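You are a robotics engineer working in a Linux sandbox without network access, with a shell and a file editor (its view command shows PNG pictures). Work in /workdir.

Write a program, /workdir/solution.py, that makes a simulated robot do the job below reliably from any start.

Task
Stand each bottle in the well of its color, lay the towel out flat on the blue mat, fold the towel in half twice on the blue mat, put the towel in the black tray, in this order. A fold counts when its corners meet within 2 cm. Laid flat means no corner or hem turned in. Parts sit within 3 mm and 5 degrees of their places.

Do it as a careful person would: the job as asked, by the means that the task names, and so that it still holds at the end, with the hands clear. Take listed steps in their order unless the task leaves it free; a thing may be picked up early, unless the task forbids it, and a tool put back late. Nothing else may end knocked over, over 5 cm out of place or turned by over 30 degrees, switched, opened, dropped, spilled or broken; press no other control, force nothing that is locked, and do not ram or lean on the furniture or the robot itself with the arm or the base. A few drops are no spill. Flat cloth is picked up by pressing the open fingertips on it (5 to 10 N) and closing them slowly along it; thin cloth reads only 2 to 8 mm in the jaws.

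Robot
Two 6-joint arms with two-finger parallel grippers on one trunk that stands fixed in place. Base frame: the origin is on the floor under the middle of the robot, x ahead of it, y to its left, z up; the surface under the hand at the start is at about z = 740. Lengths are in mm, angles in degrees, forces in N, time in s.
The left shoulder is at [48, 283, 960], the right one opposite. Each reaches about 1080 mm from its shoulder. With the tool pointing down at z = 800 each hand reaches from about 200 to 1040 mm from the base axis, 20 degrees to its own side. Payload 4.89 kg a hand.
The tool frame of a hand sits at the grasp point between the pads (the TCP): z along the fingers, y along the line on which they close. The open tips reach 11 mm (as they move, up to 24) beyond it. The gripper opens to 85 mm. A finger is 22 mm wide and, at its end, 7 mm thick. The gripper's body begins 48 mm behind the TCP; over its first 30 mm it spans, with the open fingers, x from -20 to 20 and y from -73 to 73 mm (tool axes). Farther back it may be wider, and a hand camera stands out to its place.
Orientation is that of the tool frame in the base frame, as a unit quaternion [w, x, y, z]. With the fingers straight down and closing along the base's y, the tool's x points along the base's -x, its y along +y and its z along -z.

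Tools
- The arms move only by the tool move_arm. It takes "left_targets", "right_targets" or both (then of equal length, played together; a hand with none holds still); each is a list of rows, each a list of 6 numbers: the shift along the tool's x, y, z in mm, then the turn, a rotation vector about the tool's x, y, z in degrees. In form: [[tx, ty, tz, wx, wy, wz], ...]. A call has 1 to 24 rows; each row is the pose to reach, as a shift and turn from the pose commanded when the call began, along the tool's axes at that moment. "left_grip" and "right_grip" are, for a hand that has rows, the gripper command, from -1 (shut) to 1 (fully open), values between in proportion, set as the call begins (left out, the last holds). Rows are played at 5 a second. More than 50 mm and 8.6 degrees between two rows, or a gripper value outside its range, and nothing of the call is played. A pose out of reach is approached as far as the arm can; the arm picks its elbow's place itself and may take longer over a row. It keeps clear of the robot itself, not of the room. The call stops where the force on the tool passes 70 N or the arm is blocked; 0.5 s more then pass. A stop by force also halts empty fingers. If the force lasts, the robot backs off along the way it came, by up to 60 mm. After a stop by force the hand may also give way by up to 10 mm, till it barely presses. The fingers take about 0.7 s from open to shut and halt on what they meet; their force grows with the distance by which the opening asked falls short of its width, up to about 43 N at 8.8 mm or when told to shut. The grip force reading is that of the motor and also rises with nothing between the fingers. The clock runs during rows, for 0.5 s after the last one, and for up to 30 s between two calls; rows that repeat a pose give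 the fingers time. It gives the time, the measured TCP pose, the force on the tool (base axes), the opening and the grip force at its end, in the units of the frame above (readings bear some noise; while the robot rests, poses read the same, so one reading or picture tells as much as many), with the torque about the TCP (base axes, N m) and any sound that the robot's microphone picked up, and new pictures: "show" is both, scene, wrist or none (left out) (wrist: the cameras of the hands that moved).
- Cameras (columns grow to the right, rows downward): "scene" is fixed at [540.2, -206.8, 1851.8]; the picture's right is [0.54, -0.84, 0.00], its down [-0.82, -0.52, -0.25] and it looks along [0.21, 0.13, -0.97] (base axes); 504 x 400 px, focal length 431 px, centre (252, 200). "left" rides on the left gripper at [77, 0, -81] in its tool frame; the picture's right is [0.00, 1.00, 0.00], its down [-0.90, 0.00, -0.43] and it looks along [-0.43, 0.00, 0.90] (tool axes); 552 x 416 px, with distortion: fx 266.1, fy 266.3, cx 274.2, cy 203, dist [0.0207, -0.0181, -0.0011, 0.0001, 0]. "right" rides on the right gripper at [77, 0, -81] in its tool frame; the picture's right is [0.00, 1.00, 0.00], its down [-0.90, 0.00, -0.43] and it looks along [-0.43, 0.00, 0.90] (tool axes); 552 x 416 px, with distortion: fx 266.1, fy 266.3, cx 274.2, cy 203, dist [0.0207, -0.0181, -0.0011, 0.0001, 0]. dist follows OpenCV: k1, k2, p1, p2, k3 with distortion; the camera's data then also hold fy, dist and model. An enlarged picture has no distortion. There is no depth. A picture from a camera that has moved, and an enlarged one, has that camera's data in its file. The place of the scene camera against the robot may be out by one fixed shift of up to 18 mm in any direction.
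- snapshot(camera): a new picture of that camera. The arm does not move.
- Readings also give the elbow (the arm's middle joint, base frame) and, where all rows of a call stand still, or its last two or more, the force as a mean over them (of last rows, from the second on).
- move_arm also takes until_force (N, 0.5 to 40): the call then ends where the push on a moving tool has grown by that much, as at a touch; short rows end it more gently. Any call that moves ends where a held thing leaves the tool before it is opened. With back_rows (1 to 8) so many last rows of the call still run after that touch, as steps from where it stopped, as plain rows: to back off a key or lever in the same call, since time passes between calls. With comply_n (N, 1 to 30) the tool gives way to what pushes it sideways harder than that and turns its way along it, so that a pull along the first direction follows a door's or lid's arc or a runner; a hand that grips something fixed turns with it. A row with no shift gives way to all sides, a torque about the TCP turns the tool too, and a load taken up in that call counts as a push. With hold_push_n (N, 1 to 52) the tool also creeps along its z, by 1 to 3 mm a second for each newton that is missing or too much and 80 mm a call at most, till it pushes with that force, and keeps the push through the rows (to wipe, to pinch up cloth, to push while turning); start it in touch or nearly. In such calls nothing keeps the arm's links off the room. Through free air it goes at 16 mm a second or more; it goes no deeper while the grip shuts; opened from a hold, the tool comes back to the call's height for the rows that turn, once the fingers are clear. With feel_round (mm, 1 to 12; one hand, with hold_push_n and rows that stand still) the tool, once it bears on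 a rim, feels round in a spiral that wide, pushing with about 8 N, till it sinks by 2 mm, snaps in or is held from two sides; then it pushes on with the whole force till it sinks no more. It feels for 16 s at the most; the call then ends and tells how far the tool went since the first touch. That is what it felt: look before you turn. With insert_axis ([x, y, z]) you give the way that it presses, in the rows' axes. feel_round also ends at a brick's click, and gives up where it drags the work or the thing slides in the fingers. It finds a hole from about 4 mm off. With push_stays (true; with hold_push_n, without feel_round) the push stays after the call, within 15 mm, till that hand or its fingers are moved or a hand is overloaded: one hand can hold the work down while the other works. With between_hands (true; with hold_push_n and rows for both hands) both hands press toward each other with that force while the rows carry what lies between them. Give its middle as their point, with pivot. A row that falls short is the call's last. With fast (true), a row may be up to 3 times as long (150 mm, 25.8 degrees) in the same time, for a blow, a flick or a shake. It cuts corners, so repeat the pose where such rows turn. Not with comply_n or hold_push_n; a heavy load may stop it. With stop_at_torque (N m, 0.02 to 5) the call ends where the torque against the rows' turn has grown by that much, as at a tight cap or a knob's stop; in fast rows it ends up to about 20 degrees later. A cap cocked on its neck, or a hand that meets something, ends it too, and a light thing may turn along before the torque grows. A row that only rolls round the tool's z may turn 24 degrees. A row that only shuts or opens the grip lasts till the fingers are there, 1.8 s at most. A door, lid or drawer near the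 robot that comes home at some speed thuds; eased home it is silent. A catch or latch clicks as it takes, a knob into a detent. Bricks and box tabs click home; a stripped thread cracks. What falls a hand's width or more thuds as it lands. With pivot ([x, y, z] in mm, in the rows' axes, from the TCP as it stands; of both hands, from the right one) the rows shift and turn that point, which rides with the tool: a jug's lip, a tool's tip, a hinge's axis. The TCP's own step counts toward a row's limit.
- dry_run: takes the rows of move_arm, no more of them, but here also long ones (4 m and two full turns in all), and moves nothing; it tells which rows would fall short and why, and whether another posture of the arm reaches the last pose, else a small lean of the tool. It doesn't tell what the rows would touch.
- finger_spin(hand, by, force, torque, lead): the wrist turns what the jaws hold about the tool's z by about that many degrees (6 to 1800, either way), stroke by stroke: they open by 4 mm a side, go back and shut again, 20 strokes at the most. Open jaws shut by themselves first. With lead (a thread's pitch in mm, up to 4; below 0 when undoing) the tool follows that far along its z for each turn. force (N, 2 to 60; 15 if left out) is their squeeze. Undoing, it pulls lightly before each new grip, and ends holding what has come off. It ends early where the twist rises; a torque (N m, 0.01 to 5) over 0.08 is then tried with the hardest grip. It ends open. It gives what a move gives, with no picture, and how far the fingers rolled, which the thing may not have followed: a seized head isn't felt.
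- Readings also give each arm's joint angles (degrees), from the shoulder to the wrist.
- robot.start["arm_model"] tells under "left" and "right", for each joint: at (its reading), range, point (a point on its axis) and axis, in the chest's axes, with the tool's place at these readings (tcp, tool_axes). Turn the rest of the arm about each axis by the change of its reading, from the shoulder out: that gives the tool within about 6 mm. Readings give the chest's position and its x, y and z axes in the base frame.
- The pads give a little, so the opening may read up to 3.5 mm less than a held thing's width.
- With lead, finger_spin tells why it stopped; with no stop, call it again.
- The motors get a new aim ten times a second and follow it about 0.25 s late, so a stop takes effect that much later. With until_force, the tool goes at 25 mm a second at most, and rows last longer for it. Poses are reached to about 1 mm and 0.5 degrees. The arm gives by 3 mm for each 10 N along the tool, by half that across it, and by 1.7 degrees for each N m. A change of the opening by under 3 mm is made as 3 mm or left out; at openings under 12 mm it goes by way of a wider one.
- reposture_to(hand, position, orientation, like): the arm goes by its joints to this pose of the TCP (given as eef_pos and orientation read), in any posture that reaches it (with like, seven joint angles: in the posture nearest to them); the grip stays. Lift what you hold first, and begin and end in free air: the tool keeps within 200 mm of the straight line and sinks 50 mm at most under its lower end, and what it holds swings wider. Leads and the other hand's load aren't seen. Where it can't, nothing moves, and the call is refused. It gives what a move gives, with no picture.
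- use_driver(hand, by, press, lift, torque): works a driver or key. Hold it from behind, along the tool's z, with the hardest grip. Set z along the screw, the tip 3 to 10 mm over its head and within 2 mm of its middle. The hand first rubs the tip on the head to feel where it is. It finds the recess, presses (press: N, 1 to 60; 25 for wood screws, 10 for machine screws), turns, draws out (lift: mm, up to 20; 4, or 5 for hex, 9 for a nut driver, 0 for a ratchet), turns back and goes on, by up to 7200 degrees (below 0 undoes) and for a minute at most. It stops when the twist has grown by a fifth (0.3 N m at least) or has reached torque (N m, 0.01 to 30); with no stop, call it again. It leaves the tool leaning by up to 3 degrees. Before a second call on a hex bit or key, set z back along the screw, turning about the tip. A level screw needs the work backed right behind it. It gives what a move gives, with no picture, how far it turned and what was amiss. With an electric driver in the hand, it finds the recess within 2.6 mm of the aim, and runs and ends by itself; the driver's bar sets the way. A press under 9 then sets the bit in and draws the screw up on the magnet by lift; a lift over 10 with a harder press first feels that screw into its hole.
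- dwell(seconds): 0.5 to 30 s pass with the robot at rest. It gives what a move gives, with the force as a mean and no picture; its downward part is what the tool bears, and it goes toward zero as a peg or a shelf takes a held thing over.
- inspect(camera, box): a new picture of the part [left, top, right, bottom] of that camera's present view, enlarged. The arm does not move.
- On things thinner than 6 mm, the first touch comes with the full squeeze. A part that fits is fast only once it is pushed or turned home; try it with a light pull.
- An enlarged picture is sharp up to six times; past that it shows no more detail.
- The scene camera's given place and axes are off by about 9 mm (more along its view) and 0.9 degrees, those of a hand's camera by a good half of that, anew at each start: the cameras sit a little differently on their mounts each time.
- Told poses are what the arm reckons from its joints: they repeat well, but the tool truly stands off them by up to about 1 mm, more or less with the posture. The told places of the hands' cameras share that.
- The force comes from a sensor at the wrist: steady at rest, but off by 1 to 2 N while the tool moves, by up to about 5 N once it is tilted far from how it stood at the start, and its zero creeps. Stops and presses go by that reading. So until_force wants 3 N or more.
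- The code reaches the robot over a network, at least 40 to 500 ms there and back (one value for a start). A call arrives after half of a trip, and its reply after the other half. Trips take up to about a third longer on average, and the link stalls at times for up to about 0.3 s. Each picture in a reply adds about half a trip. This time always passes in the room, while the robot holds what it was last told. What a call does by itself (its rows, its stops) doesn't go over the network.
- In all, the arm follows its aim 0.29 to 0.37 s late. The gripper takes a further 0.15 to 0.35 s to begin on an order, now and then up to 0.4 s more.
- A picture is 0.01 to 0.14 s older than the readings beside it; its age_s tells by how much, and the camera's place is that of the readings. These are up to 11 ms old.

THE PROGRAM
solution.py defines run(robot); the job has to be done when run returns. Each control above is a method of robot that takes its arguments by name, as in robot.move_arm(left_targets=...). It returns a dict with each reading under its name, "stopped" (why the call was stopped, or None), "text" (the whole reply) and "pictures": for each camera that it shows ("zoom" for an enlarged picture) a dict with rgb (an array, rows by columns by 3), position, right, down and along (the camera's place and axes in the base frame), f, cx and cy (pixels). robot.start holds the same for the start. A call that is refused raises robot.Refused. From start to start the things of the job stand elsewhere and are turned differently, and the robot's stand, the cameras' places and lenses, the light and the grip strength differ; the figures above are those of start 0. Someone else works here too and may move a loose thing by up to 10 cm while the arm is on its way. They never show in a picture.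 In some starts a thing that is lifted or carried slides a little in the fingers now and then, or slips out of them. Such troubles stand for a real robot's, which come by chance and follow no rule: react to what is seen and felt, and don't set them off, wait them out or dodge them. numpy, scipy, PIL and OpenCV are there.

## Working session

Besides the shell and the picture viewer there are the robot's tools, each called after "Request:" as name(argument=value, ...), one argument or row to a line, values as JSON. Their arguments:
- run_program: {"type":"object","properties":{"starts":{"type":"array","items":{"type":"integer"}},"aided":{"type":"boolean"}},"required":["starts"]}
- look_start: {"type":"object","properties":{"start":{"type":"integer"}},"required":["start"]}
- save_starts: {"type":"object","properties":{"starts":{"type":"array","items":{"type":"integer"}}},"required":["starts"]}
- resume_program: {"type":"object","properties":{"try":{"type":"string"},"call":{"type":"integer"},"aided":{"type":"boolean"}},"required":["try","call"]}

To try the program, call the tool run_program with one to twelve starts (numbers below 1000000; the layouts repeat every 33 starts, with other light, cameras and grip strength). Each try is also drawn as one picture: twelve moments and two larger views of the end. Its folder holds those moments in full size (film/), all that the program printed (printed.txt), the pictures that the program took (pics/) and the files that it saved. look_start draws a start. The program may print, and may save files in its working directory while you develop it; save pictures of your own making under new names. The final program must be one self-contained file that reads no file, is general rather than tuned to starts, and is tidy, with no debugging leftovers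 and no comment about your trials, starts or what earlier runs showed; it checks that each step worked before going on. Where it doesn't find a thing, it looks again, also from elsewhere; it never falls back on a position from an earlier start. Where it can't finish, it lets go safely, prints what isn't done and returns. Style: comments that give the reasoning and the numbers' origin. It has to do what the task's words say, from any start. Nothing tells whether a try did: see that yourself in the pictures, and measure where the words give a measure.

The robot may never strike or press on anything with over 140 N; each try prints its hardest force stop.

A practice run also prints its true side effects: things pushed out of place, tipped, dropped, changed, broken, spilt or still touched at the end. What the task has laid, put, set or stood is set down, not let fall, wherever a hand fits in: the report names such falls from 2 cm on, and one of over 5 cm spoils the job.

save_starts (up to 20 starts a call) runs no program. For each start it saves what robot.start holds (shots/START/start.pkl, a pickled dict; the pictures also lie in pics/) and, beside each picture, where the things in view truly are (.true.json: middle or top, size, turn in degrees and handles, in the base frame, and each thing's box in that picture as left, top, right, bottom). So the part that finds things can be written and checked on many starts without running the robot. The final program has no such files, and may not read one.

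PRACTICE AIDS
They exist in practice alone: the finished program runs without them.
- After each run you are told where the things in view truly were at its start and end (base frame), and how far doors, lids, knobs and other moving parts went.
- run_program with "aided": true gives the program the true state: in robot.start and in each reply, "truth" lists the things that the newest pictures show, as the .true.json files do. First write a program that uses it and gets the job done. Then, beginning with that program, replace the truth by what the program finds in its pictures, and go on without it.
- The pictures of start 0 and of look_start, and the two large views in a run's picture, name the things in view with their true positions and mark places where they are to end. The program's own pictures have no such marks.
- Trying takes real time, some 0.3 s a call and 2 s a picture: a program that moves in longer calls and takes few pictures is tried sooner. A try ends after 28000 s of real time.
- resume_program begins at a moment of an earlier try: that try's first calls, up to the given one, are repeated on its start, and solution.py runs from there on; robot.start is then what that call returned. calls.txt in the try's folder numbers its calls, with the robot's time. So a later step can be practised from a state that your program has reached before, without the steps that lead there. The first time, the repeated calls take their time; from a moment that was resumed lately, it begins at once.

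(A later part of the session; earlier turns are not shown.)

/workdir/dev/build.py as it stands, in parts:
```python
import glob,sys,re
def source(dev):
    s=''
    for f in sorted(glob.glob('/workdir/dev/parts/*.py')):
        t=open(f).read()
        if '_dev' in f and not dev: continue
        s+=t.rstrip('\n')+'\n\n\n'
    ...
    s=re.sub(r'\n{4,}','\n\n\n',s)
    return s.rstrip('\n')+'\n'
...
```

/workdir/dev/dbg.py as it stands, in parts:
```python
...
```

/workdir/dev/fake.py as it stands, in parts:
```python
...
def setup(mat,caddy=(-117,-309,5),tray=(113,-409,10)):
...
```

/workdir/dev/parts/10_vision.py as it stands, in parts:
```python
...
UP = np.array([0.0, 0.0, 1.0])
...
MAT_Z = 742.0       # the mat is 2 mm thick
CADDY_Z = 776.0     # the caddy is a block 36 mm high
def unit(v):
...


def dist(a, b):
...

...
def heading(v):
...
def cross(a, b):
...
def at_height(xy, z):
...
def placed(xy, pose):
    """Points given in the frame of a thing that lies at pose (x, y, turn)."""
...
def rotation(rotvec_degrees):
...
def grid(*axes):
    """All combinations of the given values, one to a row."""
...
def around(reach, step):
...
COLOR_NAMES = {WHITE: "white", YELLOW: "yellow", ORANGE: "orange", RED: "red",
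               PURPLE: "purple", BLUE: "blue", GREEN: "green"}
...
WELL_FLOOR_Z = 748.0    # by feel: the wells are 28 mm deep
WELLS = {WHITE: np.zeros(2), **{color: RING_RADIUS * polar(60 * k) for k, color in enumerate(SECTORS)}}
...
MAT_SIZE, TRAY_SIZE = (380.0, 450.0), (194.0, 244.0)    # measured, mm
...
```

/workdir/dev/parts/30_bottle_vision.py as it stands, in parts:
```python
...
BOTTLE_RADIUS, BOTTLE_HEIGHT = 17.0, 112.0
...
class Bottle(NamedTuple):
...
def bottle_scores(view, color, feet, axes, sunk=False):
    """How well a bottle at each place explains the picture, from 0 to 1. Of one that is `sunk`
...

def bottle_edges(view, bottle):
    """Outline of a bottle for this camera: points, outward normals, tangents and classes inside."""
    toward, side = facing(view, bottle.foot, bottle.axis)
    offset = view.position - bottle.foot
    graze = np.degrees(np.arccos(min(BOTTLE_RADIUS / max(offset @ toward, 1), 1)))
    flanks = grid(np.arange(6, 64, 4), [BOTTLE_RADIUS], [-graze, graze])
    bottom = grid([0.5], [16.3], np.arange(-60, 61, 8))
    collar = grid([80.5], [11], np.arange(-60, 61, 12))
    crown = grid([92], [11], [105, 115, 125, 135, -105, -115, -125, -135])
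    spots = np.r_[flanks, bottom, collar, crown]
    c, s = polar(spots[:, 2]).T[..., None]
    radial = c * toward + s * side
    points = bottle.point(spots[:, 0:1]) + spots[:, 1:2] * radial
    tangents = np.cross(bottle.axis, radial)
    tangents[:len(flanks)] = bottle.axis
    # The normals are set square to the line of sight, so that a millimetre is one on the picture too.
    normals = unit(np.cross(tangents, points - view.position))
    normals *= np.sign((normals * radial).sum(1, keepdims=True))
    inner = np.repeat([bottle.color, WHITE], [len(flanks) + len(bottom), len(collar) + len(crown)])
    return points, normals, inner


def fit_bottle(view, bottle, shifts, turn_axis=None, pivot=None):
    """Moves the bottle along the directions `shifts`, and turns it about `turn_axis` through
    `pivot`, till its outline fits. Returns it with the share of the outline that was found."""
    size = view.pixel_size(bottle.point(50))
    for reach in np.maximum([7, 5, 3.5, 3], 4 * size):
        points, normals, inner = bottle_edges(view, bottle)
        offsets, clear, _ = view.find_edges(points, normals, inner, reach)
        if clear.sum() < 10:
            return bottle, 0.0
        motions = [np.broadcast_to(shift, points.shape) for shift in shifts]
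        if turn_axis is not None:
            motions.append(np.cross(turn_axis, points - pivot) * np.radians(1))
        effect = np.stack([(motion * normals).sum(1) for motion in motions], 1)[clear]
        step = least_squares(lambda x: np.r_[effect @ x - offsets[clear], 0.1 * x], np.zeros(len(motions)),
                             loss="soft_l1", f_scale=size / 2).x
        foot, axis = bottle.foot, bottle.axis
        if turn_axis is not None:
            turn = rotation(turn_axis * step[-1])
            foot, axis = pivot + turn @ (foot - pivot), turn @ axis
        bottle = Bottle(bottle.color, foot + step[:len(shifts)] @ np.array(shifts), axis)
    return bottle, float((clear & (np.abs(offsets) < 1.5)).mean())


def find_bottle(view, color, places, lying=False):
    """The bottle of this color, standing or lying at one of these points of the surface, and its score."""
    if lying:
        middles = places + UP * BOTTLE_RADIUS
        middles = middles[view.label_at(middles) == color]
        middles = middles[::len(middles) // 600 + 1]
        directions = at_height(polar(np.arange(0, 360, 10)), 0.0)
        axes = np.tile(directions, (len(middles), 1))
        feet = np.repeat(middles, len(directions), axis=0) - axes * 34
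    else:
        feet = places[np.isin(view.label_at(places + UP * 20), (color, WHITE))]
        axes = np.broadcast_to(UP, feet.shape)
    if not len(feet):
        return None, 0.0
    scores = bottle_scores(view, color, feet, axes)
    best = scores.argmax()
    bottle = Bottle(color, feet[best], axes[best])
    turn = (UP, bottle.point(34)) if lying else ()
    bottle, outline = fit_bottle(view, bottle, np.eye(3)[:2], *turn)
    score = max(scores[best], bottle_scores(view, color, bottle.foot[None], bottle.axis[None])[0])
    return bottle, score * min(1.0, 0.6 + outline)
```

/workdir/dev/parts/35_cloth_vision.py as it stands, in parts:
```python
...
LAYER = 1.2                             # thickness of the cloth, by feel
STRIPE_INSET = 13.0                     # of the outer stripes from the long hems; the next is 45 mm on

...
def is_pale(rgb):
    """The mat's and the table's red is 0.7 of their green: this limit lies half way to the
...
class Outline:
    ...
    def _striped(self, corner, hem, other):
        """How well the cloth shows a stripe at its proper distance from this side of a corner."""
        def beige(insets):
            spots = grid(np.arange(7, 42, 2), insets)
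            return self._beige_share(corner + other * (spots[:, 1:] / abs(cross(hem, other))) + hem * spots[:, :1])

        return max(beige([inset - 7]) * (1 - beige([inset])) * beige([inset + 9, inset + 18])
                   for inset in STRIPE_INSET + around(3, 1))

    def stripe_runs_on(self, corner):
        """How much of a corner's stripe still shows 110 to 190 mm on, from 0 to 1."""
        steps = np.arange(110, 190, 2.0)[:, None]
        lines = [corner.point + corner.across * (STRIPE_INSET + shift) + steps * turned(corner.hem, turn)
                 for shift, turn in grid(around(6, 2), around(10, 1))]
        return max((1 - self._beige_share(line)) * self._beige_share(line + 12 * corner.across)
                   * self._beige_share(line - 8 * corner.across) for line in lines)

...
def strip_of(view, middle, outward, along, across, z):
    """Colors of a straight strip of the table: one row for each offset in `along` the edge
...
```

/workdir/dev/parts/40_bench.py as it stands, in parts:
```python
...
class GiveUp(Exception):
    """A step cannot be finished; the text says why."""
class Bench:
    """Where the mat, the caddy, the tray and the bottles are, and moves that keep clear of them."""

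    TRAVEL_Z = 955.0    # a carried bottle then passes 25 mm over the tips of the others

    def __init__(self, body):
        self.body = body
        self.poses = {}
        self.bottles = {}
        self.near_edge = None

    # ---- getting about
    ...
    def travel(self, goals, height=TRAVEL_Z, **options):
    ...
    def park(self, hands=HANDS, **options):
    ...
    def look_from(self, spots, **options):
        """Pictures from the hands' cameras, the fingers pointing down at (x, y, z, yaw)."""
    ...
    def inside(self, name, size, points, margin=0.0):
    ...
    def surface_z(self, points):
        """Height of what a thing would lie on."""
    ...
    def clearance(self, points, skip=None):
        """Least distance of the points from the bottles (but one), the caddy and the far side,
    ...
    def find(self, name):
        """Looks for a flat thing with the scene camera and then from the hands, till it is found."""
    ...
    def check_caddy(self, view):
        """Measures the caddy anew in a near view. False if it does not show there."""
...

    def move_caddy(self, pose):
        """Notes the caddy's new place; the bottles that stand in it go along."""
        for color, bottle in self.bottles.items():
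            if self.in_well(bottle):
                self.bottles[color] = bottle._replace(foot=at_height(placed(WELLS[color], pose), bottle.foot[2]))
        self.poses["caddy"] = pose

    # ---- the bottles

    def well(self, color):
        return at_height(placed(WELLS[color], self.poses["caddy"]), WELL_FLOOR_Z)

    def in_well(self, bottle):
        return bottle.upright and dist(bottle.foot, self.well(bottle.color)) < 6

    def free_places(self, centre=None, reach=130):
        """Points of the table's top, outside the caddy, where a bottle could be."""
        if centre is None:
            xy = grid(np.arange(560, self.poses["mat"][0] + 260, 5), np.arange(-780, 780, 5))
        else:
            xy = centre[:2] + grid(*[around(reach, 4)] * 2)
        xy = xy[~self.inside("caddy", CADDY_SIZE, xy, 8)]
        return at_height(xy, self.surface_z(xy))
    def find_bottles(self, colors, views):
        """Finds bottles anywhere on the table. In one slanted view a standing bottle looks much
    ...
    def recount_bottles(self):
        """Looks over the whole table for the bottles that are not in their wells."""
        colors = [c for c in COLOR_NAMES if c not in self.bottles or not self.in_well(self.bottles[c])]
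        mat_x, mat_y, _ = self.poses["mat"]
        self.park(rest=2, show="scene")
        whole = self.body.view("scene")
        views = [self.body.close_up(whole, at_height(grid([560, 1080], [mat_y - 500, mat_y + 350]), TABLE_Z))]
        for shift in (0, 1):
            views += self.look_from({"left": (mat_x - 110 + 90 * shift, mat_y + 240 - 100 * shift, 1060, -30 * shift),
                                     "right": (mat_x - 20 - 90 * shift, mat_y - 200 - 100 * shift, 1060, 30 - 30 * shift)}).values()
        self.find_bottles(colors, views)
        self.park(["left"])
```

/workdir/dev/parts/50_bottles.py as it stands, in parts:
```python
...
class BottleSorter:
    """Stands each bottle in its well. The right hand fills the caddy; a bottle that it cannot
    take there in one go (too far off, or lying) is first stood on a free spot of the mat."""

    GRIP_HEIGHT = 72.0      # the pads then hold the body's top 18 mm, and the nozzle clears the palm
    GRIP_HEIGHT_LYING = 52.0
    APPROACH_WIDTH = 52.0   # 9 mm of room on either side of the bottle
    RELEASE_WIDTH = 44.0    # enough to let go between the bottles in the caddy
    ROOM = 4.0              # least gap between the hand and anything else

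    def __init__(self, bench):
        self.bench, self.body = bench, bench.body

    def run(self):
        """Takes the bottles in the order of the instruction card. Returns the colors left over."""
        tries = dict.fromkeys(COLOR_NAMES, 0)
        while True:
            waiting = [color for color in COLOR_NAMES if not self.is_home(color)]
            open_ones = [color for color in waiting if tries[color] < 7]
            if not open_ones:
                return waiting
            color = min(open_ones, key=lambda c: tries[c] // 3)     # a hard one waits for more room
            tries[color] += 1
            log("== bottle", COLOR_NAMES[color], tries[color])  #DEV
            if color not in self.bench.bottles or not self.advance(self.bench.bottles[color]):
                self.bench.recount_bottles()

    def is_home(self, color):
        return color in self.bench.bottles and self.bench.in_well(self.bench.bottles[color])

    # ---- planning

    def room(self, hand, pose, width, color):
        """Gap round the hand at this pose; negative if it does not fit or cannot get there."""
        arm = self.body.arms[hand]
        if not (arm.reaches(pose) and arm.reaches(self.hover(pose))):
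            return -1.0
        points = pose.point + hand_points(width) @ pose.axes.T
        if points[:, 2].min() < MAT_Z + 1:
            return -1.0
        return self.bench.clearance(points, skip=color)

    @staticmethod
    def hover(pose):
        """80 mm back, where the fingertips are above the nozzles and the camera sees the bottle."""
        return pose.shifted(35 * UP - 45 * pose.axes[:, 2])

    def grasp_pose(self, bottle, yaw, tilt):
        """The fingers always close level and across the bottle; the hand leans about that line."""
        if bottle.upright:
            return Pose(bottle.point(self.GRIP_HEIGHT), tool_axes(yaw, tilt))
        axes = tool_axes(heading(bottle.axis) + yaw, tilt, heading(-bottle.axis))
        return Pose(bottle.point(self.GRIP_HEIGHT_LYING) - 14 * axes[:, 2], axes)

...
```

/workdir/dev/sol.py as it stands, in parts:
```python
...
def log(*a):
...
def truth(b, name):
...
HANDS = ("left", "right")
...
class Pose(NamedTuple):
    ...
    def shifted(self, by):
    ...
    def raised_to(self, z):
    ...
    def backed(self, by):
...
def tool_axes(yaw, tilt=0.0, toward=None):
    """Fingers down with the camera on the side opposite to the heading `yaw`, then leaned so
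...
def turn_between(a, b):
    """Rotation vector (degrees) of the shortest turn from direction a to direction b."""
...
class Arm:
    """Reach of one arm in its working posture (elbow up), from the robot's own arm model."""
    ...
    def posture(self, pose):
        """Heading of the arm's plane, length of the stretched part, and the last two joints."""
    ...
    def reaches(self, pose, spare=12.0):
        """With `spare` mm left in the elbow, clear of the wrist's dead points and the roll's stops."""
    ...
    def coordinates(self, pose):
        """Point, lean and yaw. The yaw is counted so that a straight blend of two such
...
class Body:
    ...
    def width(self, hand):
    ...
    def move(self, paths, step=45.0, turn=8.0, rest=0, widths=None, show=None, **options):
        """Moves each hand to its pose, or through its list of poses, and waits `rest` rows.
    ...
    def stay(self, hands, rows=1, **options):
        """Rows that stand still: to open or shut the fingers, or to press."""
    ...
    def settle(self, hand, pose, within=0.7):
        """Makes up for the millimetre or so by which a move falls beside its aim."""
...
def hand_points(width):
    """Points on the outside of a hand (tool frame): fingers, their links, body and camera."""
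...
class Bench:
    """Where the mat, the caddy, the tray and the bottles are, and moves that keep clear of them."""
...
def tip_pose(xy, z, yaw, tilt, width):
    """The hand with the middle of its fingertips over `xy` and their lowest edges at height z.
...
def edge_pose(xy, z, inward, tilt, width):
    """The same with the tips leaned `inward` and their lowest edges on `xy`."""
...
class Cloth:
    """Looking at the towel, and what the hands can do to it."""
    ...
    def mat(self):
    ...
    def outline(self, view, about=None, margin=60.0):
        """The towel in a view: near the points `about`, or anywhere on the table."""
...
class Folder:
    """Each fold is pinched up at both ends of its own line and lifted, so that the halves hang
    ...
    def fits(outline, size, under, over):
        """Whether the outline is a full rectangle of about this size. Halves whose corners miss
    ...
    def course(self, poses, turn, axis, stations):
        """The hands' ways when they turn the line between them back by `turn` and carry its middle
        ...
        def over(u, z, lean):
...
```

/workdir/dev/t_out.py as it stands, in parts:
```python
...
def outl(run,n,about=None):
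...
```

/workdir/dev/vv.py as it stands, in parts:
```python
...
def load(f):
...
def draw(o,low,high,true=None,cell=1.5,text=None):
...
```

View /workdir/start0/pics/000_scene.png

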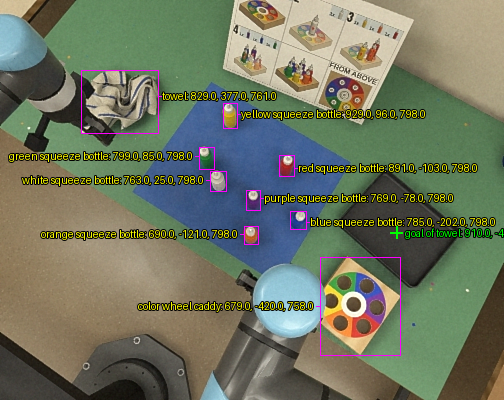

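```bash
cd /workdir/dev; cat > /tmp/g.py <<'E'
import sys; sys.path.insert(0,'/workdir/dev')
from vv import *
S0=pickle.load(open('/workdir/shots/0/start.pkl','rb'))
m=S0['arm_model']['right']; print(m['range'],m['at'])
a=Arm('right',S0); print(a.base,a.sideways,a.stretch,a.wrist,a.hand)
for s in range(20):
    f=glob.glob(f'/workdir/shots/{s}/pics/*scene*.true.json') or glob.glob(f'/workdir/shots/{s}/*scene*.true.json')
    T=json.load(open(f[0])); T=T['things'] if isinstance(T,dict) and 'things' in T else T
    if s==0: print(T if isinstance(T,dict) else [t for t in T if 'bottle' not in t['name']])
    break
for r in sorted(glob.glob('../runs/038_start*')):
    b=pickle.load(open(r+'/bench.pkl','rb')); print(r[-7:],*[v.round() for v in b['poses'].values()],b['near_edge'].round())
E
python3 /tmp/g.py
```

```text
[[-170.0, 170.0], [-95.0, 112.0], [0.0, 0.0], [2.0, 164.0], [-66.0, 273.0], [-170.0, 170.0], [-175.0, 175.0]] [4.41, 5.08, 0.0, 91.67, 96.77, 89.98, 4.46]
[  59.8 -420.1  960.1] 133.96423000000001 816.89713981555 100.05042 242.04308
[{'name': 'color wheel caddy', 'centre': [679.0, -420.0, 758.0], 'size': [170.0, 156.0, 36.0], 'yaw': 174.0, 'tilt': 0, 'foot_top_z': [740.0, 776.0], 'box': [320, 257, 400, 355]}, {'name': 'towel', 'centre': [829.0, 377.0, 761.0], 'corners': [[841.0, 284.0, 741.0], [929.0, 346.0, 754.0], [822.0, 484.0, 764.0], [686.0, 426.0, 741.0]], 'top_z': 804.0, 'own_corners': [[791.0, 335.0, 741.0], [929.0, 346.0, 754.0], [869.0, 404.0, 753.0], [686.0, 426.0, 741.0]], 'lies_open': 0.27, 'box': [81, 70, 158, 133]}, {'name': 'blue mat', 'top': [815.0, -15.0, 742.0], 'size': [450.0, 380.0], 'yaw': -90.0}, {'name': 'linen tray', 'top': [910.0, -429.0, 744.0], 'size': [244.0, 194.0], 'yaw': -101.0}]
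_start0 [814. -14.   0.] [ 679. -422.  173.] [ 912. -429.  -11.] 582.0
_start1 [814. -16.  -0.] [ 723. -368.   89.] [ 943. -386.    4.] 582.0
start10 [815. -14.   0.] [ 698. -378.  -12.] [ 947. -393.    2.] 583.0
start14 [815. -66.   0.] [ 690. -474.  194.] [ 922. -435.    4.] 583.0
start15 [ 816. -114.    0.] [ 685. -489.  -16.] [ 931. -514.   -8.] 584.0
start16 [ 865. -116.    0.] [ 730. -442.  -90.] [ 942. -535.   -1.] 633.0
start18 [815.  85.   0.] [ 682. -269.  -85.] [ 940. -295.   -7.] 583.0
start19 [815.  84.   0.] [ 705. -308.  -74.] [ 933. -312.    0.] 583.0
_start2 [815. -16.  -0.] [ 690. -367.  178.] [ 904. -424.   -5.] 583.0
_start3 [816. -16.  -0.] [ 711. -390.  186.] [ 958. -418.   -8.] 584.0
_start7 [814.  35.  -0.] [ 697. -276.    5.] [ 928. -374.   10.] 582.0
_start9 [815. -15.   0.] [ 717. -395.  -91.] [ 934. -396.   -1.] 583.0
```

```bash
cd /workdir/dev; cat > t_corn.py <<'E'
# scores of true and false corners in all views of some runs
from vv import *
import vv,sys,re
np.set_printoptions(precision=2,suppress=True,linewidth=200)
def items(tag):
    for r in sorted(glob.glob(f'../runs/{tag}_start*')):
        b=pickle.load(open(r+'/bench.pkl','rb')) if glob.glob(r+'/bench.pkl') else None
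        if b is None: continue
        for m in re.finditer(r'T #\d+ look .* v(\d+) area',open(r+'/log.txt').read()):
            yield r,int(m[1]),b
def build_cache(tag):
    out=[]
    for r,n,b in items(tag):
        v=load(f'{r}/v{n:03d}.pkl'); t=[t for t in v.state['truth'] or [] if t['name']=='towel']
        if not t or t[0]['lies_open']<0.42: continue
        out.append((r,n,b))
    return out
if __name__=='__main__':
    rows=[]
    for r,n,b in build_cache(sys.argv[1]):
        v=load(f'{r}/v{n:03d}.pkl'); t=[t for t in v.state['truth'] if t['name']=='towel'][0]; T=np.array(t['own_corners'],float)
        bench=Bench(None); bench.poses=b['poses']; bench.near_edge=b['near_edge']; c=Cloth(bench)
        o=c.outline(v,T[:,:2],250)
        for k in o.corners:
            d=np.linalg.norm(T[:,:2]-k.point,axis=1); i=d.argmin()
            rows.append((r[8:],n,v.camera,d[i],k.score,k.angle,T[i,2],*k.point))
    pickle.dump(rows,open('/tmp/corn.pkl','wb'))
    A=np.array([r[3:7] for r in rows]); true=(A[:,0]<6)&(A[:,3]<748); false=A[:,0]>14
    bins=[0,.1,.2,.3,.4,.5,.6,.7,.8,.9,1.01]
    print('true',np.histogram(A[true,1],bins)[0]); print('false',np.histogram(A[false,1],bins)[0])
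    print('weak true',[(r[0][9:],r[1],round(r[4],1),round(r[5])) for r,t in zip(rows,true) if t and r[4]<0.6])
    print('strong false',[(r[0][9:],r[1],round(r[4],1),round(r[3])) for r,t in zip(rows,false) if t and r[4]>0.5])
E
time python3 t_corn.py 038
```

```text
true [11  6  3  5  4  2  4 10 13 91]
false [114  47  15   8   3   7   3   3   4   4]
weak true [('0', 107, 0.3, 94), ('0', 119, 0.3, 87), ('0', 122, 0.5, 97), ('0', 125, 0.0, 31), ('1', 62, 0.1, 47), ('10', 85, 0.1, 59), ('15', 100, 0.4, 95), ('15', 108, 0.4, 86), ('15', 110, 0.4, 84), ('16', 53, 0.4, 54), ('16', 53, 0.5, 93), ('19', 44, 0.0, 32), ('2', 51, 0.2, 85), ('2', 54, 0.0, 49), ('2', 72, 0.2, 99), ('3', 50, 0.2, 91), ('3', 79, 0.1, 91), ('3', 79, 0.0, 48), ('3', 82, 0.0, 34), ('3', 82, 0.2, 79), ('7', 59, 0.0, 9), ('7', 62, 0.1, 52), ('7', 79, 0.5, 55), ('7', 81, 0.1, 85), ('7', 83, 0.1, 84), ('7', 86, 0.2, 88), ('7', 92, 0.4, 87), ('9', 80, 0.0, 150), ('9', 80, 0.4, 103), ('9', 83, 0.5, 98), ('9', 113, 0.0, 64)]
strong false [('0', 107, 0.5, 20), ('0', 122, 0.6, 18), ('0', 128, 0.8, 37), ('10', 72, 0.5, 55), ('15', 100, 0.6, 128), ('15', 103, 0.6, 27), ('16', 53, 0.8, 128), ('18', 77, 0.6, 98), ('2', 63, 0.5, 26), ('2', 69, 0.5, 108), ('2', 81, 0.8, 19), ('2', 89, 1.0, 15), ('2', 91, 0.9, 16), ('2', 91, 1.0, 14), ('2', 93, 0.9, 16), ('2', 93, 1.0, 14), ('2', 95, 0.8, 16), ('3', 98, 0.7, 140), ('7', 86, 0.7, 179), ('7', 86, 0.7, 178), ('9', 113, 0.6, 18)]
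real	0m16.100s
user	0m15.242s
sys	0m1.566s
```

```bash
cd /workdir/dev; cat > /tmp/g.py <<'E'
import sys; sys.path.insert(0,'/workdir/dev')
from t_out import *
ims=[]
for s,n in ((7,83),(15,110),(2,91),(3,79),(1,52),(19,41)):
    o,t,c=outl(f'038_start{s}',n)
    cy=(t[:,1].max()+t[:,1].min())/2
    ims.append(draw(o,np.array([590,cy-280]),np.array([1010,cy+280]),t,1.1,f's{s} v{n}'))
h=min(i.shape[0] for i in ims); w=min(i.shape[1] for i in ims); ims=[i[:h,:w] for i in ims]
cv2.imwrite('../pics/m.png',np.vstack([np.hstack(ims[:3]),np.hstack(ims[3:])])[...,::-1])
E
python3 /tmp/g.py
```

```text
(no output)
```

View /workdir/pics/m.png

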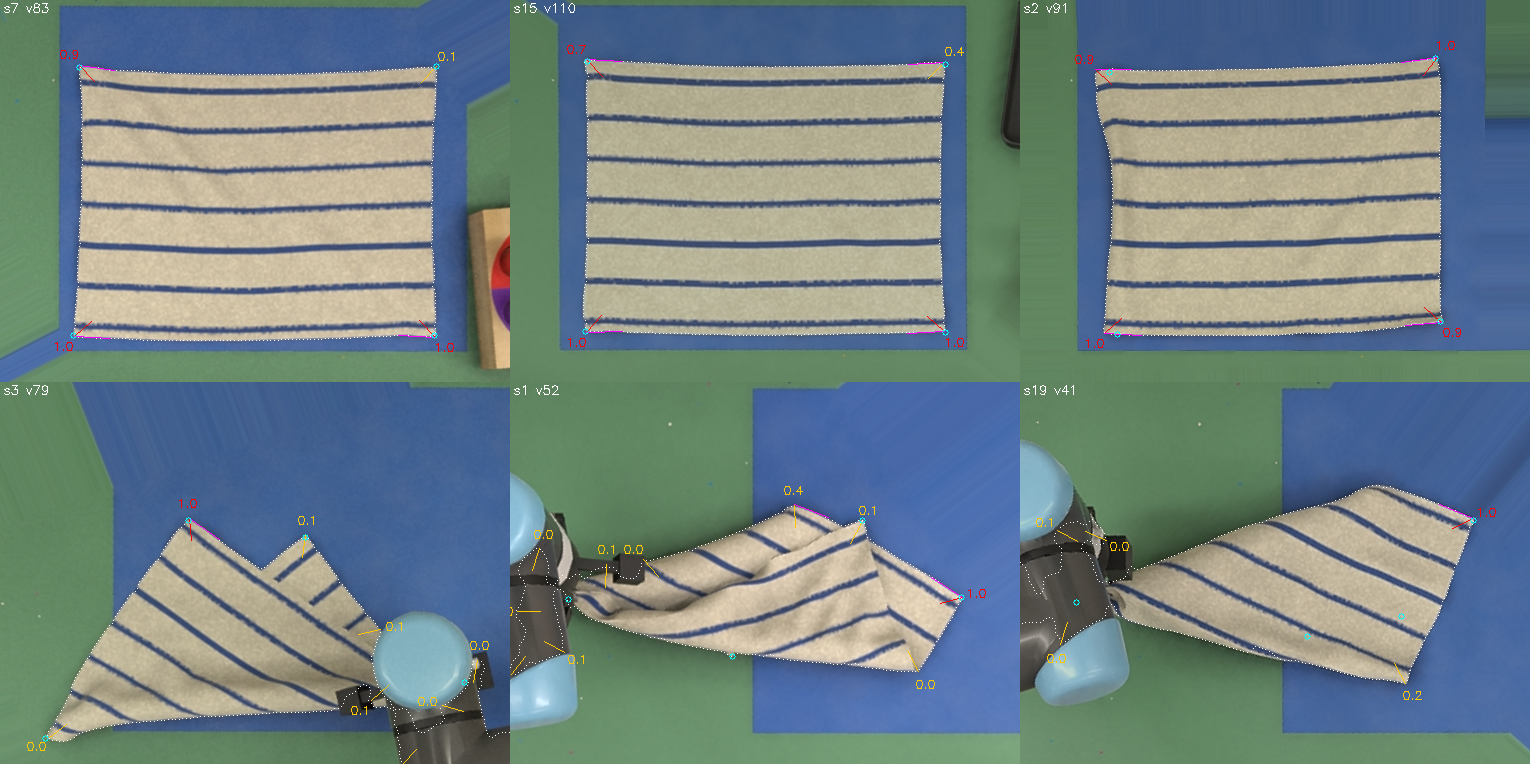

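```bash
cd /workdir/dev; cat > /tmp/g.py <<'E'
import sys; sys.path.insert(0,'/workdir/dev')
from t_out import *
for s,n in ((7,83),(15,110),(15,81),(3,69),(19,53)):
    o,t,c=outl(f'038_start{s}',n)
    for dy in(-150,150):
        p=o.centre+[0,dy]; xs=np.arange(-170,170,.25)
        col=strip_of(o.view,p,np.array([1.,0]),around(8,1),xs,o.z).mean(0)
        pale=is_pale(col); e=xs[np.flatnonzero(np.diff(pale.astype(int)))]
        print(s,n,dy,(e[1:-1].reshape(-1,2).mean(1)-e[0]).round(1) if len(e)%2==0 else e,(e[-1]-e[0]).round(1),np.diff(e[1:-1])[::2].mean().round(1))
E
python3 /tmp/g.py
```

```text
7 83 -150 [ 11.4  55.4  99.1 143.4 188.2 231.5 274.2] 293.2 4.4
7 83 150 [ 12.1  56.8 100.9 145.9 191.1 236.4 277.5] 294.8 4.9
15 110 -150 [ 11.4  55.5  99.4 143.5 188.8 233.4 276.9] 295.0 5.3
15 110 150 [ 11.2  55.4  99.8 144.8 189.5 235.1 278.2] 297.2 5.4
15 81 -150 [ 18.2  62.2 107.6 152.4 196.9 241.1 284.5] 295.5 5.8
15 81 150 [ 18.4  62.6 106.9 152.4 197.5 242.1 285.5] 297.0 5.6
3 69 -150 [ 11.8  55.   97.9 142.4 188.1 233.4 277.6] 293.5 4.8
3 69 150 [ 11.8  54.5  97.6 142.2 187.1 232.6 277.6] 296.5 5.1
19 53 -150 [ 18.4  61.8 104.9 148.6 193.1 237.2 282.1] 292.5 5.4
19 53 150 [ 17.2  57.5  99.  143.5 188.1 233.1 277.4] 289.0 5.2
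```

```bash
cd /workdir/dev; python3 - <<'E'
import re
p='parts/35_cloth_vision.py'; s=open(p).read()
s=s.replace('''STRIPE_INSET = 13.0                     # of the outer stripes from the long hems; the next is 45 mm on''','''STRIPE_INSET = 15.0                     # the outer stripes run 11.5 and 18.5 mm from the long hems''')
s=s.replace("for inset in STRIPE_INSET + around(3, 1))","for inset in STRIPE_INSET + around(5, 1))")
s=s.replace("for shift, turn in grid(around(6, 2), around(10, 1))]","for shift, turn in grid(around(8, 2), around(10, 1))]")
open(p,'w').write(s)
E
python3 t_corn.py 038; python3 t_out.py
```

```text
true [ 10   1   0   1   2   0   0   3   8 124]
false [108  42  13  14   4   5   6   6   2   8]
weak true [('0', 125, 0.0, 31), ('1', 62, 0.1, 47), ('10', 85, 0.1, 59), ('16', 53, 0.4, 54), ('19', 44, 0.0, 32), ('2', 54, 0.0, 49), ('3', 79, 0.0, 48), ('3', 82, 0.0, 34), ('7', 59, 0.0, 9), ('7', 62, 0.1, 52), ('7', 79, 0.5, 55), ('9', 80, 0.0, 150), ('9', 83, 0.5, 98), ('9', 113, 0.1, 64)]
strong false [('0', 107, 0.5, 20), ('0', 122, 0.6, 18), ('0', 128, 0.9, 37), ('1', 87, 0.6, 106), ('10', 72, 0.6, 55), ('15', 84, 0.8, 165), ('15', 100, 0.6, 128), ('15', 103, 0.6, 27), ('16', 53, 0.8, 128), ('18', 77, 0.7, 98), ('19', 67, 0.6, 52), ('19', 67, 0.7, 102), ('2', 63, 0.5, 26), ('2', 69, 0.5, 108), ('2', 81, 1.0, 19), ('2', 81, 0.8, 19), ('2', 89, 1.0, 15), ('2', 91, 1.0, 16), ('2', 91, 1.0, 14), ('2', 93, 1.0, 16), ('2', 93, 1.0, 14), ('2', 95, 1.0, 16), ('3', 50, 0.7, 98), ('3', 98, 0.7, 140), ('7', 86, 0.7, 179), ('7', 86, 0.7, 178), ('9', 113, 0.6, 18)]
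15 81 0.984 1.0 [301. 397.] [1.0, 1.0, 1.0, 1.0] [1. 1. 3. 2.] [ 1. -4.  5. -2.]
15 110 0.987 1.0 [302. 398.] [1.0, 1.0, 1.0, 1.0] [1. 2. 2. 1.] [ 1. -2.  4. -2.]
7 83 0.976 1.0 [302. 399.] [1.0, 1.0, 1.0, 1.0] [2. 1. 3. 1.] [ 2. -2.  3.  1.]
3 69 0.98 1.0 [301. 398.] [1.0, 1.0, 1.0, 1.0] [1. 2. 2. 2.] [-1. -5. -1. -0.]
19 53 0.974 0.98 [297. 397.] [1.0, 0.9, 1.0, 1.0] [2. 7. 2. 2.] [-6. -6. -4. -6.]
9 94 0.962 1.0 [299. 400.] [1.0, 1.0, 1.0, 1.0] [2. 3. 2. 2.] [-14.  -2.  -0.  -2.]
2 93 0.933 1.0 [300. 381.] [1.0, 1.0, 1.0, 1.0] [ 2.  1. 16. 14.] [  0. -20.  -1. -17.]
18 43 0.383 0.94 [185. 412.] [0.0, 0.0, 0.0, 0.0] [104.   2.  37.  37.] [-113.   47. -296.  -25.]
18 54 0.341 0.93 [158. 438.] [0.0, 0.0, 0.0, 0.0] [32. 24.  5. 26.] [-249.   41. -275.   18.]
1 52 0.449 0.72 [183. 498.] [0.0, 1.0, 0.0, 0.0] [ 94.   1.  67. 104.] [-201.   89. -169.   53.]
19 41 0.594 0.63 [219. 671.] [0.3, 1.0, 0.0, 0.0] [ 74.   2. 229. 243.] [-100.  279. -241.  187.]
0 122 [(1.0, np.float64(0.14)), (0.6, np.float64(1.0))]
10 57 [(1.0, np.float64(0.15)), (1.0, np.float64(1.0))]
9 104 [(1.0, np.float64(0.14)), (1.0, np.float64(1.0))]
16 59 [(1.0, np.float64(0.13)), (1.0, np.float64(1.0))]
14 83 [(1.0, np.float64(0.31)), (0.4, np.float64(0.64))]
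2 72 [(1.0, np.float64(0.12)), (0.9, np.float64(1.0))]
15 74 [(1.0, np.float64(1.0)), (1.0, np.float64(0.14))]
15 103 [(1.0, np.float64(0.86)), (0.9, np.float64(0.14))]
1 55 [(1.0, np.float64(1.0)), (0.7, np.float64(0.14))]
1 74 [(0.1, np.float64(0.16)), (0.2, np.float64(0.19))]
7 59 [(1.0, np.float64(1.0)), (1.0, np.float64(0.12))]
7 76 [(1.0, np.float64(0.72))]
10 44 [(1.0, np.float64(1.0)), (1.0, np.float64(0.15))]
19 44 [(1.0, np.float64(1.0)), (1.0, np.float64(0.15))]
19 70 [(1.0, np.float64(0.15)), (1.0, np.float64(1.0))]
3 79 [(1.0, np.float64(1.0)), (1.0, np.float64(0.14))]
3 53 [(0.3, np.float64(0.2)), (1.0, np.float64(0.12))]
```

```bash
cd /workdir/dev; python3 - <<'E'
p='parts/50_bottles.py'; s=open(p).read()
head=s[:s.index('    def run(self):')]
head=head.replace('''    """Stands each bottle in its well. The right hand fills the caddy; a bottle that it cannot
    take there in one go (too far off, or lying) is first stood on a free spot of the mat."""
''','''    """Stands each bottle in its well. The right hand fills the caddy; a bottle that it cannot
    take there in one go (too far off, or lying) is first moved to a free spot of the mat."""
''')
body='''    def run(self):
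        """Takes the bottles in the order of the instruction card. Returns the colors left over."""
        tries = dict.fromkeys(COLOR_NAMES, 0)
        while True:
            if not self.bench.astray():
                self.bench.check_wells()
            waiting = [color for color in self.bench.astray() if tries[color] < 12]
            if not waiting:
                return self.bench.astray()
            color = min(waiting, key=lambda c: tries[c] // 4)       # a hard one waits for more room
            tries[color] += 1
            log("== bottle", COLOR_NAMES[color], tries[color])  #DEV
            if color not in self.bench.bottles or not self.advance(self.bench.bottles[color]):
                self.bench.recount_bottles()

    # ---- planning

    def room(self, hand, pose, width, color):
        """Gap round the hand at this pose; negative if it does not fit or cannot get there."""
        arm = self.body.arms[hand]
        if not (arm.reaches(pose) and arm.reaches(self.hover(pose))):
            return -1.0
        points = pose.point + hand_points(width) @ pose.axes.T
        if points[:, 2].min() < self.bench.surface_z(pose.point) + 1:
            return -1.0
        return self.bench.clearance(points, skip=color)

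    @staticmethod
    def hover(pose):
        """80 mm back, where the fingertips are above the nozzles and the camera sees the bottle."""
        return pose.shifted(35 * UP - 45 * pose.axes[:, 2])

    def grasp_pose(self, bottle, yaw, tilt):
        """The fingers always close level and across the bottle; the hand leans about that line."""
        if bottle.upright:
            return Pose(bottle.point(self.GRIP_HEIGHT), tool_axes(yaw, tilt))
        axes = tool_axes(heading(bottle.axis) + yaw, tilt, heading(-bottle.axis))
        return Pose(bottle.point(self.GRIP_HEIGHT_LYING) - 14 * axes[:, 2], axes)

    def grasps(self, bottle, tilts, ideal=0):
        """The ways to take a bottle, best first: hand, yaw and tilt."""
        found = []
        for hand in HANDS:
            for yaw, tilt in grid(np.arange(0, 360, 10 if bottle.upright else 180), tilts):
                pose = self.grasp_pose(bottle, yaw, tilt)
                room = self.room(hand, pose, self.APPROACH_WIDTH, bottle.color)
                if room > self.ROOM:
                    roll = abs(self.body.arms[hand].posture(pose)[3])
                    cost = abs(tilt - ideal) + 20 * (hand == "left") + 3 * max(0, 14 - room) + 0.04 * roll
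                    found.append((cost, hand, yaw, tilt))
        return [way[1:] for way in sorted(found)]

    def placing_pose(self, hand, grasp, bottle, goal):
        """The best pose in which the hand puts the bottle, as held in `grasp`, like `goal`; or None."""
        if goal.upright:
            erect = rotation(turn_between(bottle.axis, UP))
            matrices = [rotation(UP * turn) @ erect for turn in range(-180, 180, 5)]
        else:
            matrices = [rotation(UP * (heading(goal.axis) - heading(bottle.axis)))]
        best, best_cost = None, np.inf
        for matrix in matrices:
            pose = Pose(goal.foot + matrix @ (grasp.point - bottle.foot), matrix @ grasp.axes)
            room = self.room(hand, pose, self.RELEASE_WIDTH, bottle.color)
            if room > 1:
                rolls = [self.body.arms[hand].coordinates(p)[6] for p in (grasp, pose)]
                cost = 6 * max(0, 12 - room) + 0.05 * abs(rolls[1] - rolls[0])
                if cost < best_cost:
                    best, best_cost = pose, cost
        return best

    def free_spots(self, bottle, lying=False):
        """Places for a bottle on the mat, nearest first, from which the right hand can take it:
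        standing, or lying with its nozzle toward that shoulder."""
        arm, goals = self.body.arms["right"], []
        for spot in at_height(placed(grid(around(140, 35), around(175, 35)), self.bench.poses["mat"]), MAT_Z):
            goal = Bottle(bottle.color, spot, UP)
            if lying:
                axis = at_height(unit((arm.base - spot)[:2]), 0.0)
                goal = Bottle(bottle.color, spot + BOTTLE_RADIUS * UP - axis * BOTTLE_HEIGHT / 2, axis)
            if (self.bench.clearance(goal.point(np.array([[10], [55], [100]])), bottle.color) > 50
                    and self.bench.inside("mat", MAT_SIZE, goal.point(np.array([[0], [BOTTLE_HEIGHT]])), -15).all()
                    and arm.reaches(Pose(spot + UP * 150, tool_axes(0)), spare=40)):
                goals.append(goal)
        return sorted(goals, key=lambda goal: dist(goal.foot, bottle.foot))

    def plan(self, bottle):
        """Hand, yaw, tilt and where to take the bottle; None if there is no way."""
        if bottle.upright:
            ways = self.grasps(bottle, (0, 15, -15, 25, -25, 35, -35, 45, -45))
            direct = [way for way in ways[:12] if way[0] == "right" and abs(way[2]) <= 15]
            options = [(direct, [self.bench.at_home(bottle.color)]), (ways[:6], self.free_spots(bottle)[:25])]
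        else:
            # With the tips leaned toward its bottom a quarter turn stands it up. If the nozzle
            # points away, the arm cannot lean so: the bottle is first laid down the other way round.
            options = [(self.grasps(bottle, (30, 38, 45, 52, 60), 45)[:6], self.free_spots(bottle)[:25]),
                       (self.grasps(bottle, (0, -15, -30, -45, 15)), self.free_spots(bottle, lying=True))]
        for ways, goals in options:
            for (hand, yaw, tilt), goal in itertools.product(ways, goals):
                if self.placing_pose(hand, self.grasp_pose(bottle, yaw, tilt), bottle, goal):
                    return hand, yaw, tilt, goal
        return None

    # ---- doing

    def advance(self, bottle):
        """One pick and place. False if afterwards it is not known where the bottle is."""
        plan = self.plan(bottle)
        log("plan", plan and (*plan[:3], "well" if self.bench.in_well(plan[3]) else "stand" if plan[3].upright else "turn"))  #DEV
        if plan is None:
            return False
        hand, yaw, tilt, goal = plan
        self.bench.park([other for other in HANDS if other != hand])
        if bottle.upright:
            self.bench.travel({hand: self.hover(self.grasp_pose(bottle, yaw, tilt))}, height=900.0,
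                              widths={hand: self.APPROACH_WIDTH}, rest=2, show="wrist")
            view = self.body.view(hand)
        else:       # from the leaning hand it would be seen end on
            view = self.bench.look_from({hand: (bottle.point(50)[0] + 20, bottle.point(50)[1], 900, 0)})[hand]
        seen = self.look_again(view, bottle)
        if seen is None:
            return False
        grasp = self.grasp_pose(seen, yaw, tilt)
        if dist(seen.foot, bottle.foot) > 10 or self.room(hand, grasp, self.APPROACH_WIDTH, seen.color) < 1:
            return True     # things have moved: plan anew
        held = self.take(hand, seen, grasp)
        return held is not None and self.place(hand, held, goal)

    def look_again(self, view, bottle):
        """Measures the bottle from near by, and notes where its neighbours are now."""
        bench = self.bench
        places = bench.free_places(bottle.foot, 200)
        for color, other in list(bench.bottles.items()):
            if color != bottle.color and other.upright and not bench.in_well(other):
                found, score = find_bottle(view, color, places)
                if score > 0.8:
                    bench.bottles[color] = found
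        for reach, least in ((12, 0.45), (130, 0.7)) if bottle.upright else ((130, 0.5),):
            found, score = find_bottle(view, bottle.color, bench.free_places(bottle.foot, reach), not bottle.upright)
            log("seen", found, score, truth(self.body, COLOR_NAMES[bottle.color] + " sq"))  #DEV
            if score > least:
                bench.bottles[bottle.color] = found
                return found
        return None

    def holds(self, hand):
        """The pads give, so the 34 mm body reads 30 to 34 mm and the cap 19 to 22."""
        return 17 < self.body.width(hand) < 38

    def by_cap(self, hand):
        return self.body.width(hand) < 28

    def take(self, hand, bottle, grasp):
        """Grips the bottle. Returns it in the tool's frame, or None with the hand clear again."""
        body, guard = self.body, {}
        if not bottle.upright:      # the tips come within 6 mm of the mat
            self.bench.travel({hand: self.hover(grasp)}, height=900.0, widths={hand: self.APPROACH_WIDTH})
            guard = {"until_force": 10.0}
        if not body.move({hand: [self.hover(grasp), grasp]}, step=20, rest=1, **guard):
            body.settle(hand, grasp, within=1.0)
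        if dist(body.pose(hand).point, grasp.point) < 6:
            body.stay([hand], widths={hand: 20.0})
        if self.by_cap(hand) or not self.holds(hand):
            self.let_go(hand, self.APPROACH_WIDTH)
            return None
        point, axes = body.pose(hand)
        centred = np.array([1.0, 0.0, 1.0])     # the closing fingers centre it between them
        return Bottle(bottle.color, (bottle.foot - point) @ axes * centred, unit(bottle.axis @ axes * centred))

    def let_go(self, hand, width, **options):
        self.body.stay([hand], widths={hand: width})
        self.body.move({hand: self.hover(self.body.pose(hand))}, step=25, **options)

    def carried(self, hand, held):
        """Where the held bottle is. If the opening has shrunk, it has slid down to its shoulder."""
        point, axes = self.body.pose(hand)
        slide = 22.0 * self.by_cap(hand)
        return Bottle(held.color, point + axes @ held.point(-slide), axes @ held.axis)

    def place(self, hand, held, goal):
        """Carries the bottle to the goal and sets it down there."""
        body, bench = self.body, self.bench
        bench.bottles.pop(held.color, None)
        to_well = bench.in_well(goal)
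        depth = CADDY_Z - WELL_FLOOR_Z if to_well else 0.0
        for _ in range(4):
            pose = self.placing_pose(hand, body.pose(hand), self.carried(hand, held), goal)
            if pose is None:
                break
            far = dist(body.pose(hand).point[:2], pose.point[:2]) > 12 or not self.carried(hand, held).upright
            bench.travel({hand: pose.shifted(UP * (depth + 36))}, height=Bench.TRAVEL_Z if far else 0.0,
                         rest=2, show="wrist" if to_well else None)
            if to_well and self.holds(hand):
                if not bench.check_caddy(body.view(hand)):
                    break
                goal = bench.at_home(held.color)
            near = dist(self.carried(hand, held).foot[:2], goal.foot[:2]) < 12
            if self.holds(hand) and near and self.lower(hand, held, goal, depth):
                return self.release(hand, goal)
            if not self.holds(hand):
                return False
        if to_well:
            return self.put_back(hand, held)
        body.move({hand: body.pose(hand).raised_to(MAT_Z)}, step=10, until_force=5.0)
        self.let_go(hand, self.APPROACH_WIDTH)
        return False

    def put_back(self, hand, held):
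        """The well was not to be had: stands the bottle on the mat, and finds the caddy anew."""
        bottle = self.carried(hand, held)
        goals = [goal for goal in self.free_spots(bottle) if self.placing_pose(hand, self.body.pose(hand), bottle, goal)]
        if not goals:
            raise GiveUp("there is no room to put a bottle down")
        done = self.place(hand, held, goals[0])
        self.bench.refind_caddy()
        return done

    def lower(self, hand, held, goal, depth):
        """Lowers the bottle by feel, as it may have slid by up to 15 mm, into a well of this depth
        or onto the mat. False, and lifted again, if it sticks."""
        body = self.body
        bottle, grasp = self.carried(hand, held), body.pose(hand)
        true = rotation(turn_between(bottle.axis, goal.axis))
        final = Pose(goal.foot + true @ (grasp.point - bottle.foot), true @ grasp.axes)
        entry = final.shifted(UP * (depth + 20))
        body.move({hand: entry}, step=8, rest=1)
        body.settle(hand, entry)
        body.move({hand: final.shifted(-5 * UP)}, step=4, until_force=5.0)

        def height():
            return self.carried(hand, held).foot[2] - goal.foot[2]

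        if depth and height() > 20 and self.holds(hand):
            # It sits on the rim: feel round for the well, then go on down.
            before = height()
            body.stay([hand], hold_push_n=10.0, feel_round=4.0, insert_axis=[float(c) for c in -held.axis])
            if before - height() > 3:
                body.move({hand: body.pose(hand).shifted(-(height() + 5) * UP)}, step=4, until_force=6.0)
        log("lowered to", self.carried(hand, held).foot, truth(self.body, COLOR_NAMES[held.color] + " sq"))  #DEV
        if height() < 21 and self.holds(hand):
            return True
        body.move({hand: body.pose(hand).raised_to(entry.point[2] + 16)}, step=15)
        return False

    def release(self, hand, goal):
        """Lets go, and looks whether the bottle stands where it should."""
        self.let_go(hand, self.RELEASE_WIDTH, rest=2, show="wrist" if goal.upright else None)
        if goal.upright and not stands_there(self.body.view(hand), goal):
            return False
        self.bench.bottles[goal.color] = goal
        return True
'''
open(p,'w').write(head+body)

p='parts/30_bottle_vision.py'; s=open(p).read()
s=s.replace('''def bottle_edges(view, bottle):''','''def stands_there(view, bottle):
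    feet = bottle.foot + at_height(grid(*[around(3, 1.5)] * 2), 0.0)
    score = bottle_scores(view, bottle.color, feet, np.broadcast_to(UP, feet.shape), sunk=True).max()
    log("stands", COLOR_NAMES[bottle.color], round(score, 2))  #DEV
    return score > 0.5


def bottle_edges(view, bottle):''')
# the fit only ever shifts in the plane now
s=s.replace('''def fit_bottle(view, bottle, shifts, turn_axis=None, pivot=None):
    """Moves the bottle along the directions `shifts`, and turns it about `turn_axis` through
    `pivot`, till its outline fits. Returns it with the share of the outline that was found."""
''','''def fit_bottle(view, bottle):
    """Shifts and turns the bottle on the table till its outline fits. Returns it with the share
    of the outline that was found."""
''')
old=s[s.index("        motions = [np.broadcast_to(shift"):s.index("    return bottle, float((clear")]
s=s.replace(old,'''        pivot = bottle.point(34)
        effect = np.c_[normals[:, :2], cross((points - pivot)[:, :2], normals[:, :2]) * np.radians(1)][clear]
        step = least_squares(lambda x: np.r_[effect @ x - offsets[clear], 0.1 * x], np.zeros(3),
                             loss="soft_l1", f_scale=size / 2).x
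        turn = rotation(UP * step[2])
        bottle = Bottle(bottle.color, pivot + turn @ (bottle.foot - pivot) + at_height(step, 0.0), turn @ bottle.axis)
''')
s=s.replace('''    bottle = Bottle(color, feet[best], axes[best])
    turn = (UP, bottle.point(34)) if lying else ()
    bottle, outline = fit_bottle(view, bottle, np.eye(3)[:2], *turn)
''','''    bottle, outline = fit_bottle(view, Bottle(color, feet[best], axes[best]))
''')
open(p,'w').write(s)

p='parts/40_bench.py'; s=open(p).read()
s=s.replace("TRAVEL_Z = 955.0    # a carried bottle then passes 25 mm over the tips of the others","TRAVEL_Z = 970.0    # a carried bottle then passes 38 mm over the tips of the others")
s=s.replace('''    # ---- the bottles

    def well(self, color):
        return at_height(placed(WELLS[color], self.poses["caddy"]), WELL_FLOOR_Z)

    def in_well(self, bottle):
        return bottle.upright and dist(bottle.foot, self.well(bottle.color)) < 6
''','''    def refind_caddy(self):
        old = self.poses["caddy"]
        self.find("caddy")
        new, self.poses["caddy"] = self.poses["caddy"], old
        self.move_caddy(new)

    # ---- the bottles

    def at_home(self, color):
        return Bottle(color, at_height(placed(WELLS[color], self.poses["caddy"]), WELL_FLOOR_Z), UP)

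    def in_well(self, bottle):
        return bottle.upright and dist(bottle.foot, self.at_home(bottle.color).foot) < 6

    def astray(self):
        return [color for color in COLOR_NAMES if color not in self.bottles or not self.in_well(self.bottles[color])]

    def check_wells(self):
        """Looks into the caddy from above and notes which bottles stand in their wells."""
        self.park(["left"])
        for again in (False, True):
            x, y, _ = self.poses["caddy"]
            view = self.look_from({"right": (x + 50, y, 1010, 0)})["right"]
            if self.check_caddy(view) or again:
                break
            self.refind_caddy()
        for color in COLOR_NAMES:
            if stands_there(view, self.at_home(color)):
                self.bottles[color] = self.at_home(color)
            elif color not in self.astray():
                del self.bottles[color]
''')
s=s.replace('''        colors = [c for c in COLOR_NAMES if c not in self.bottles or not self.in_well(self.bottles[c])]
        mat_x''','''        self.check_wells()
        mat_x''')
s=s.replace("        self.find_bottles(colors, views)\n        self.park([\"left\"])","        self.find_bottles(self.astray(), views)")
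open(p,'w').write(s)
E
grep -n "\.well(" parts/*.py; grep -c . parts/50_bottles.py
```

```text
239
```

```bash
cd /workdir/dev; cat > /tmp/g.py <<'E'
import sys; sys.path.insert(0,'/workdir/dev')
from fake import *
from scipy.spatial.distance import cdist
for mat in ((815,-15),(815,85),(815,-115),(865,-115)):
    f,body,bench=setup(mat); fo=Folder(Cloth(bench)); mx,my=mat; xh=mx-160; A=np.array([1.,0])
    for near,far in (('right','left'),('left','right')):
      for yaw,tilt in ((0,0),(0,10),(180,0),(180,-15)):
        poses={near:edge_pose(np.array([xh,my+12]),MAT_Z,A,32,45),far:tip_pose(np.array([xh+140,my+12]),MAT_Z,yaw,tilt,45)}
        ok=all(body.arms[h].reaches(p) and body.arms[h].reaches(p.backed(100)) for h,p in poses.items())
        gap=cdist(*[p.point+hand_points(45)@p.axes.T for p in poses.values()]).min()
        res=[]
        for ye in (-120,-80,-40,0,35):
            end=np.array([xh+74,my+ye]); st=[at_height([xh+74,my+12],MAT_Z+110)]+[at_height(end+[0,y],MAT_Z+z) for y,z in((235,215),(222,170),(110,75),(45,25),(0,14),(-30,14))]
            c=fo.course(poses,0,(1,0,0),st); res.append(c and c[1])
        print(mat,'near',near,yaw,tilt,ok,round(gap),res)
E
python3 /tmp/g.py
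```

```text
Traceback (most recent call last):
  File "/tmp/g.py", line 5, in <module>
    f,body,bench=setup(mat); fo=Folder(Cloth(bench)); mx,my=mat; xh=mx-160; A=np.array([1.,0])
                 ~~~~~^^^^^
  File "/workdir/dev/fake.py", line 57, in setup
    bench.bottles={c:Bottle(c,bench.well(c),UP) for c in COLOR_NAMES}
                              ^^^^^^^^^^
AttributeError: 'Bench' object has no attribute 'well'
```

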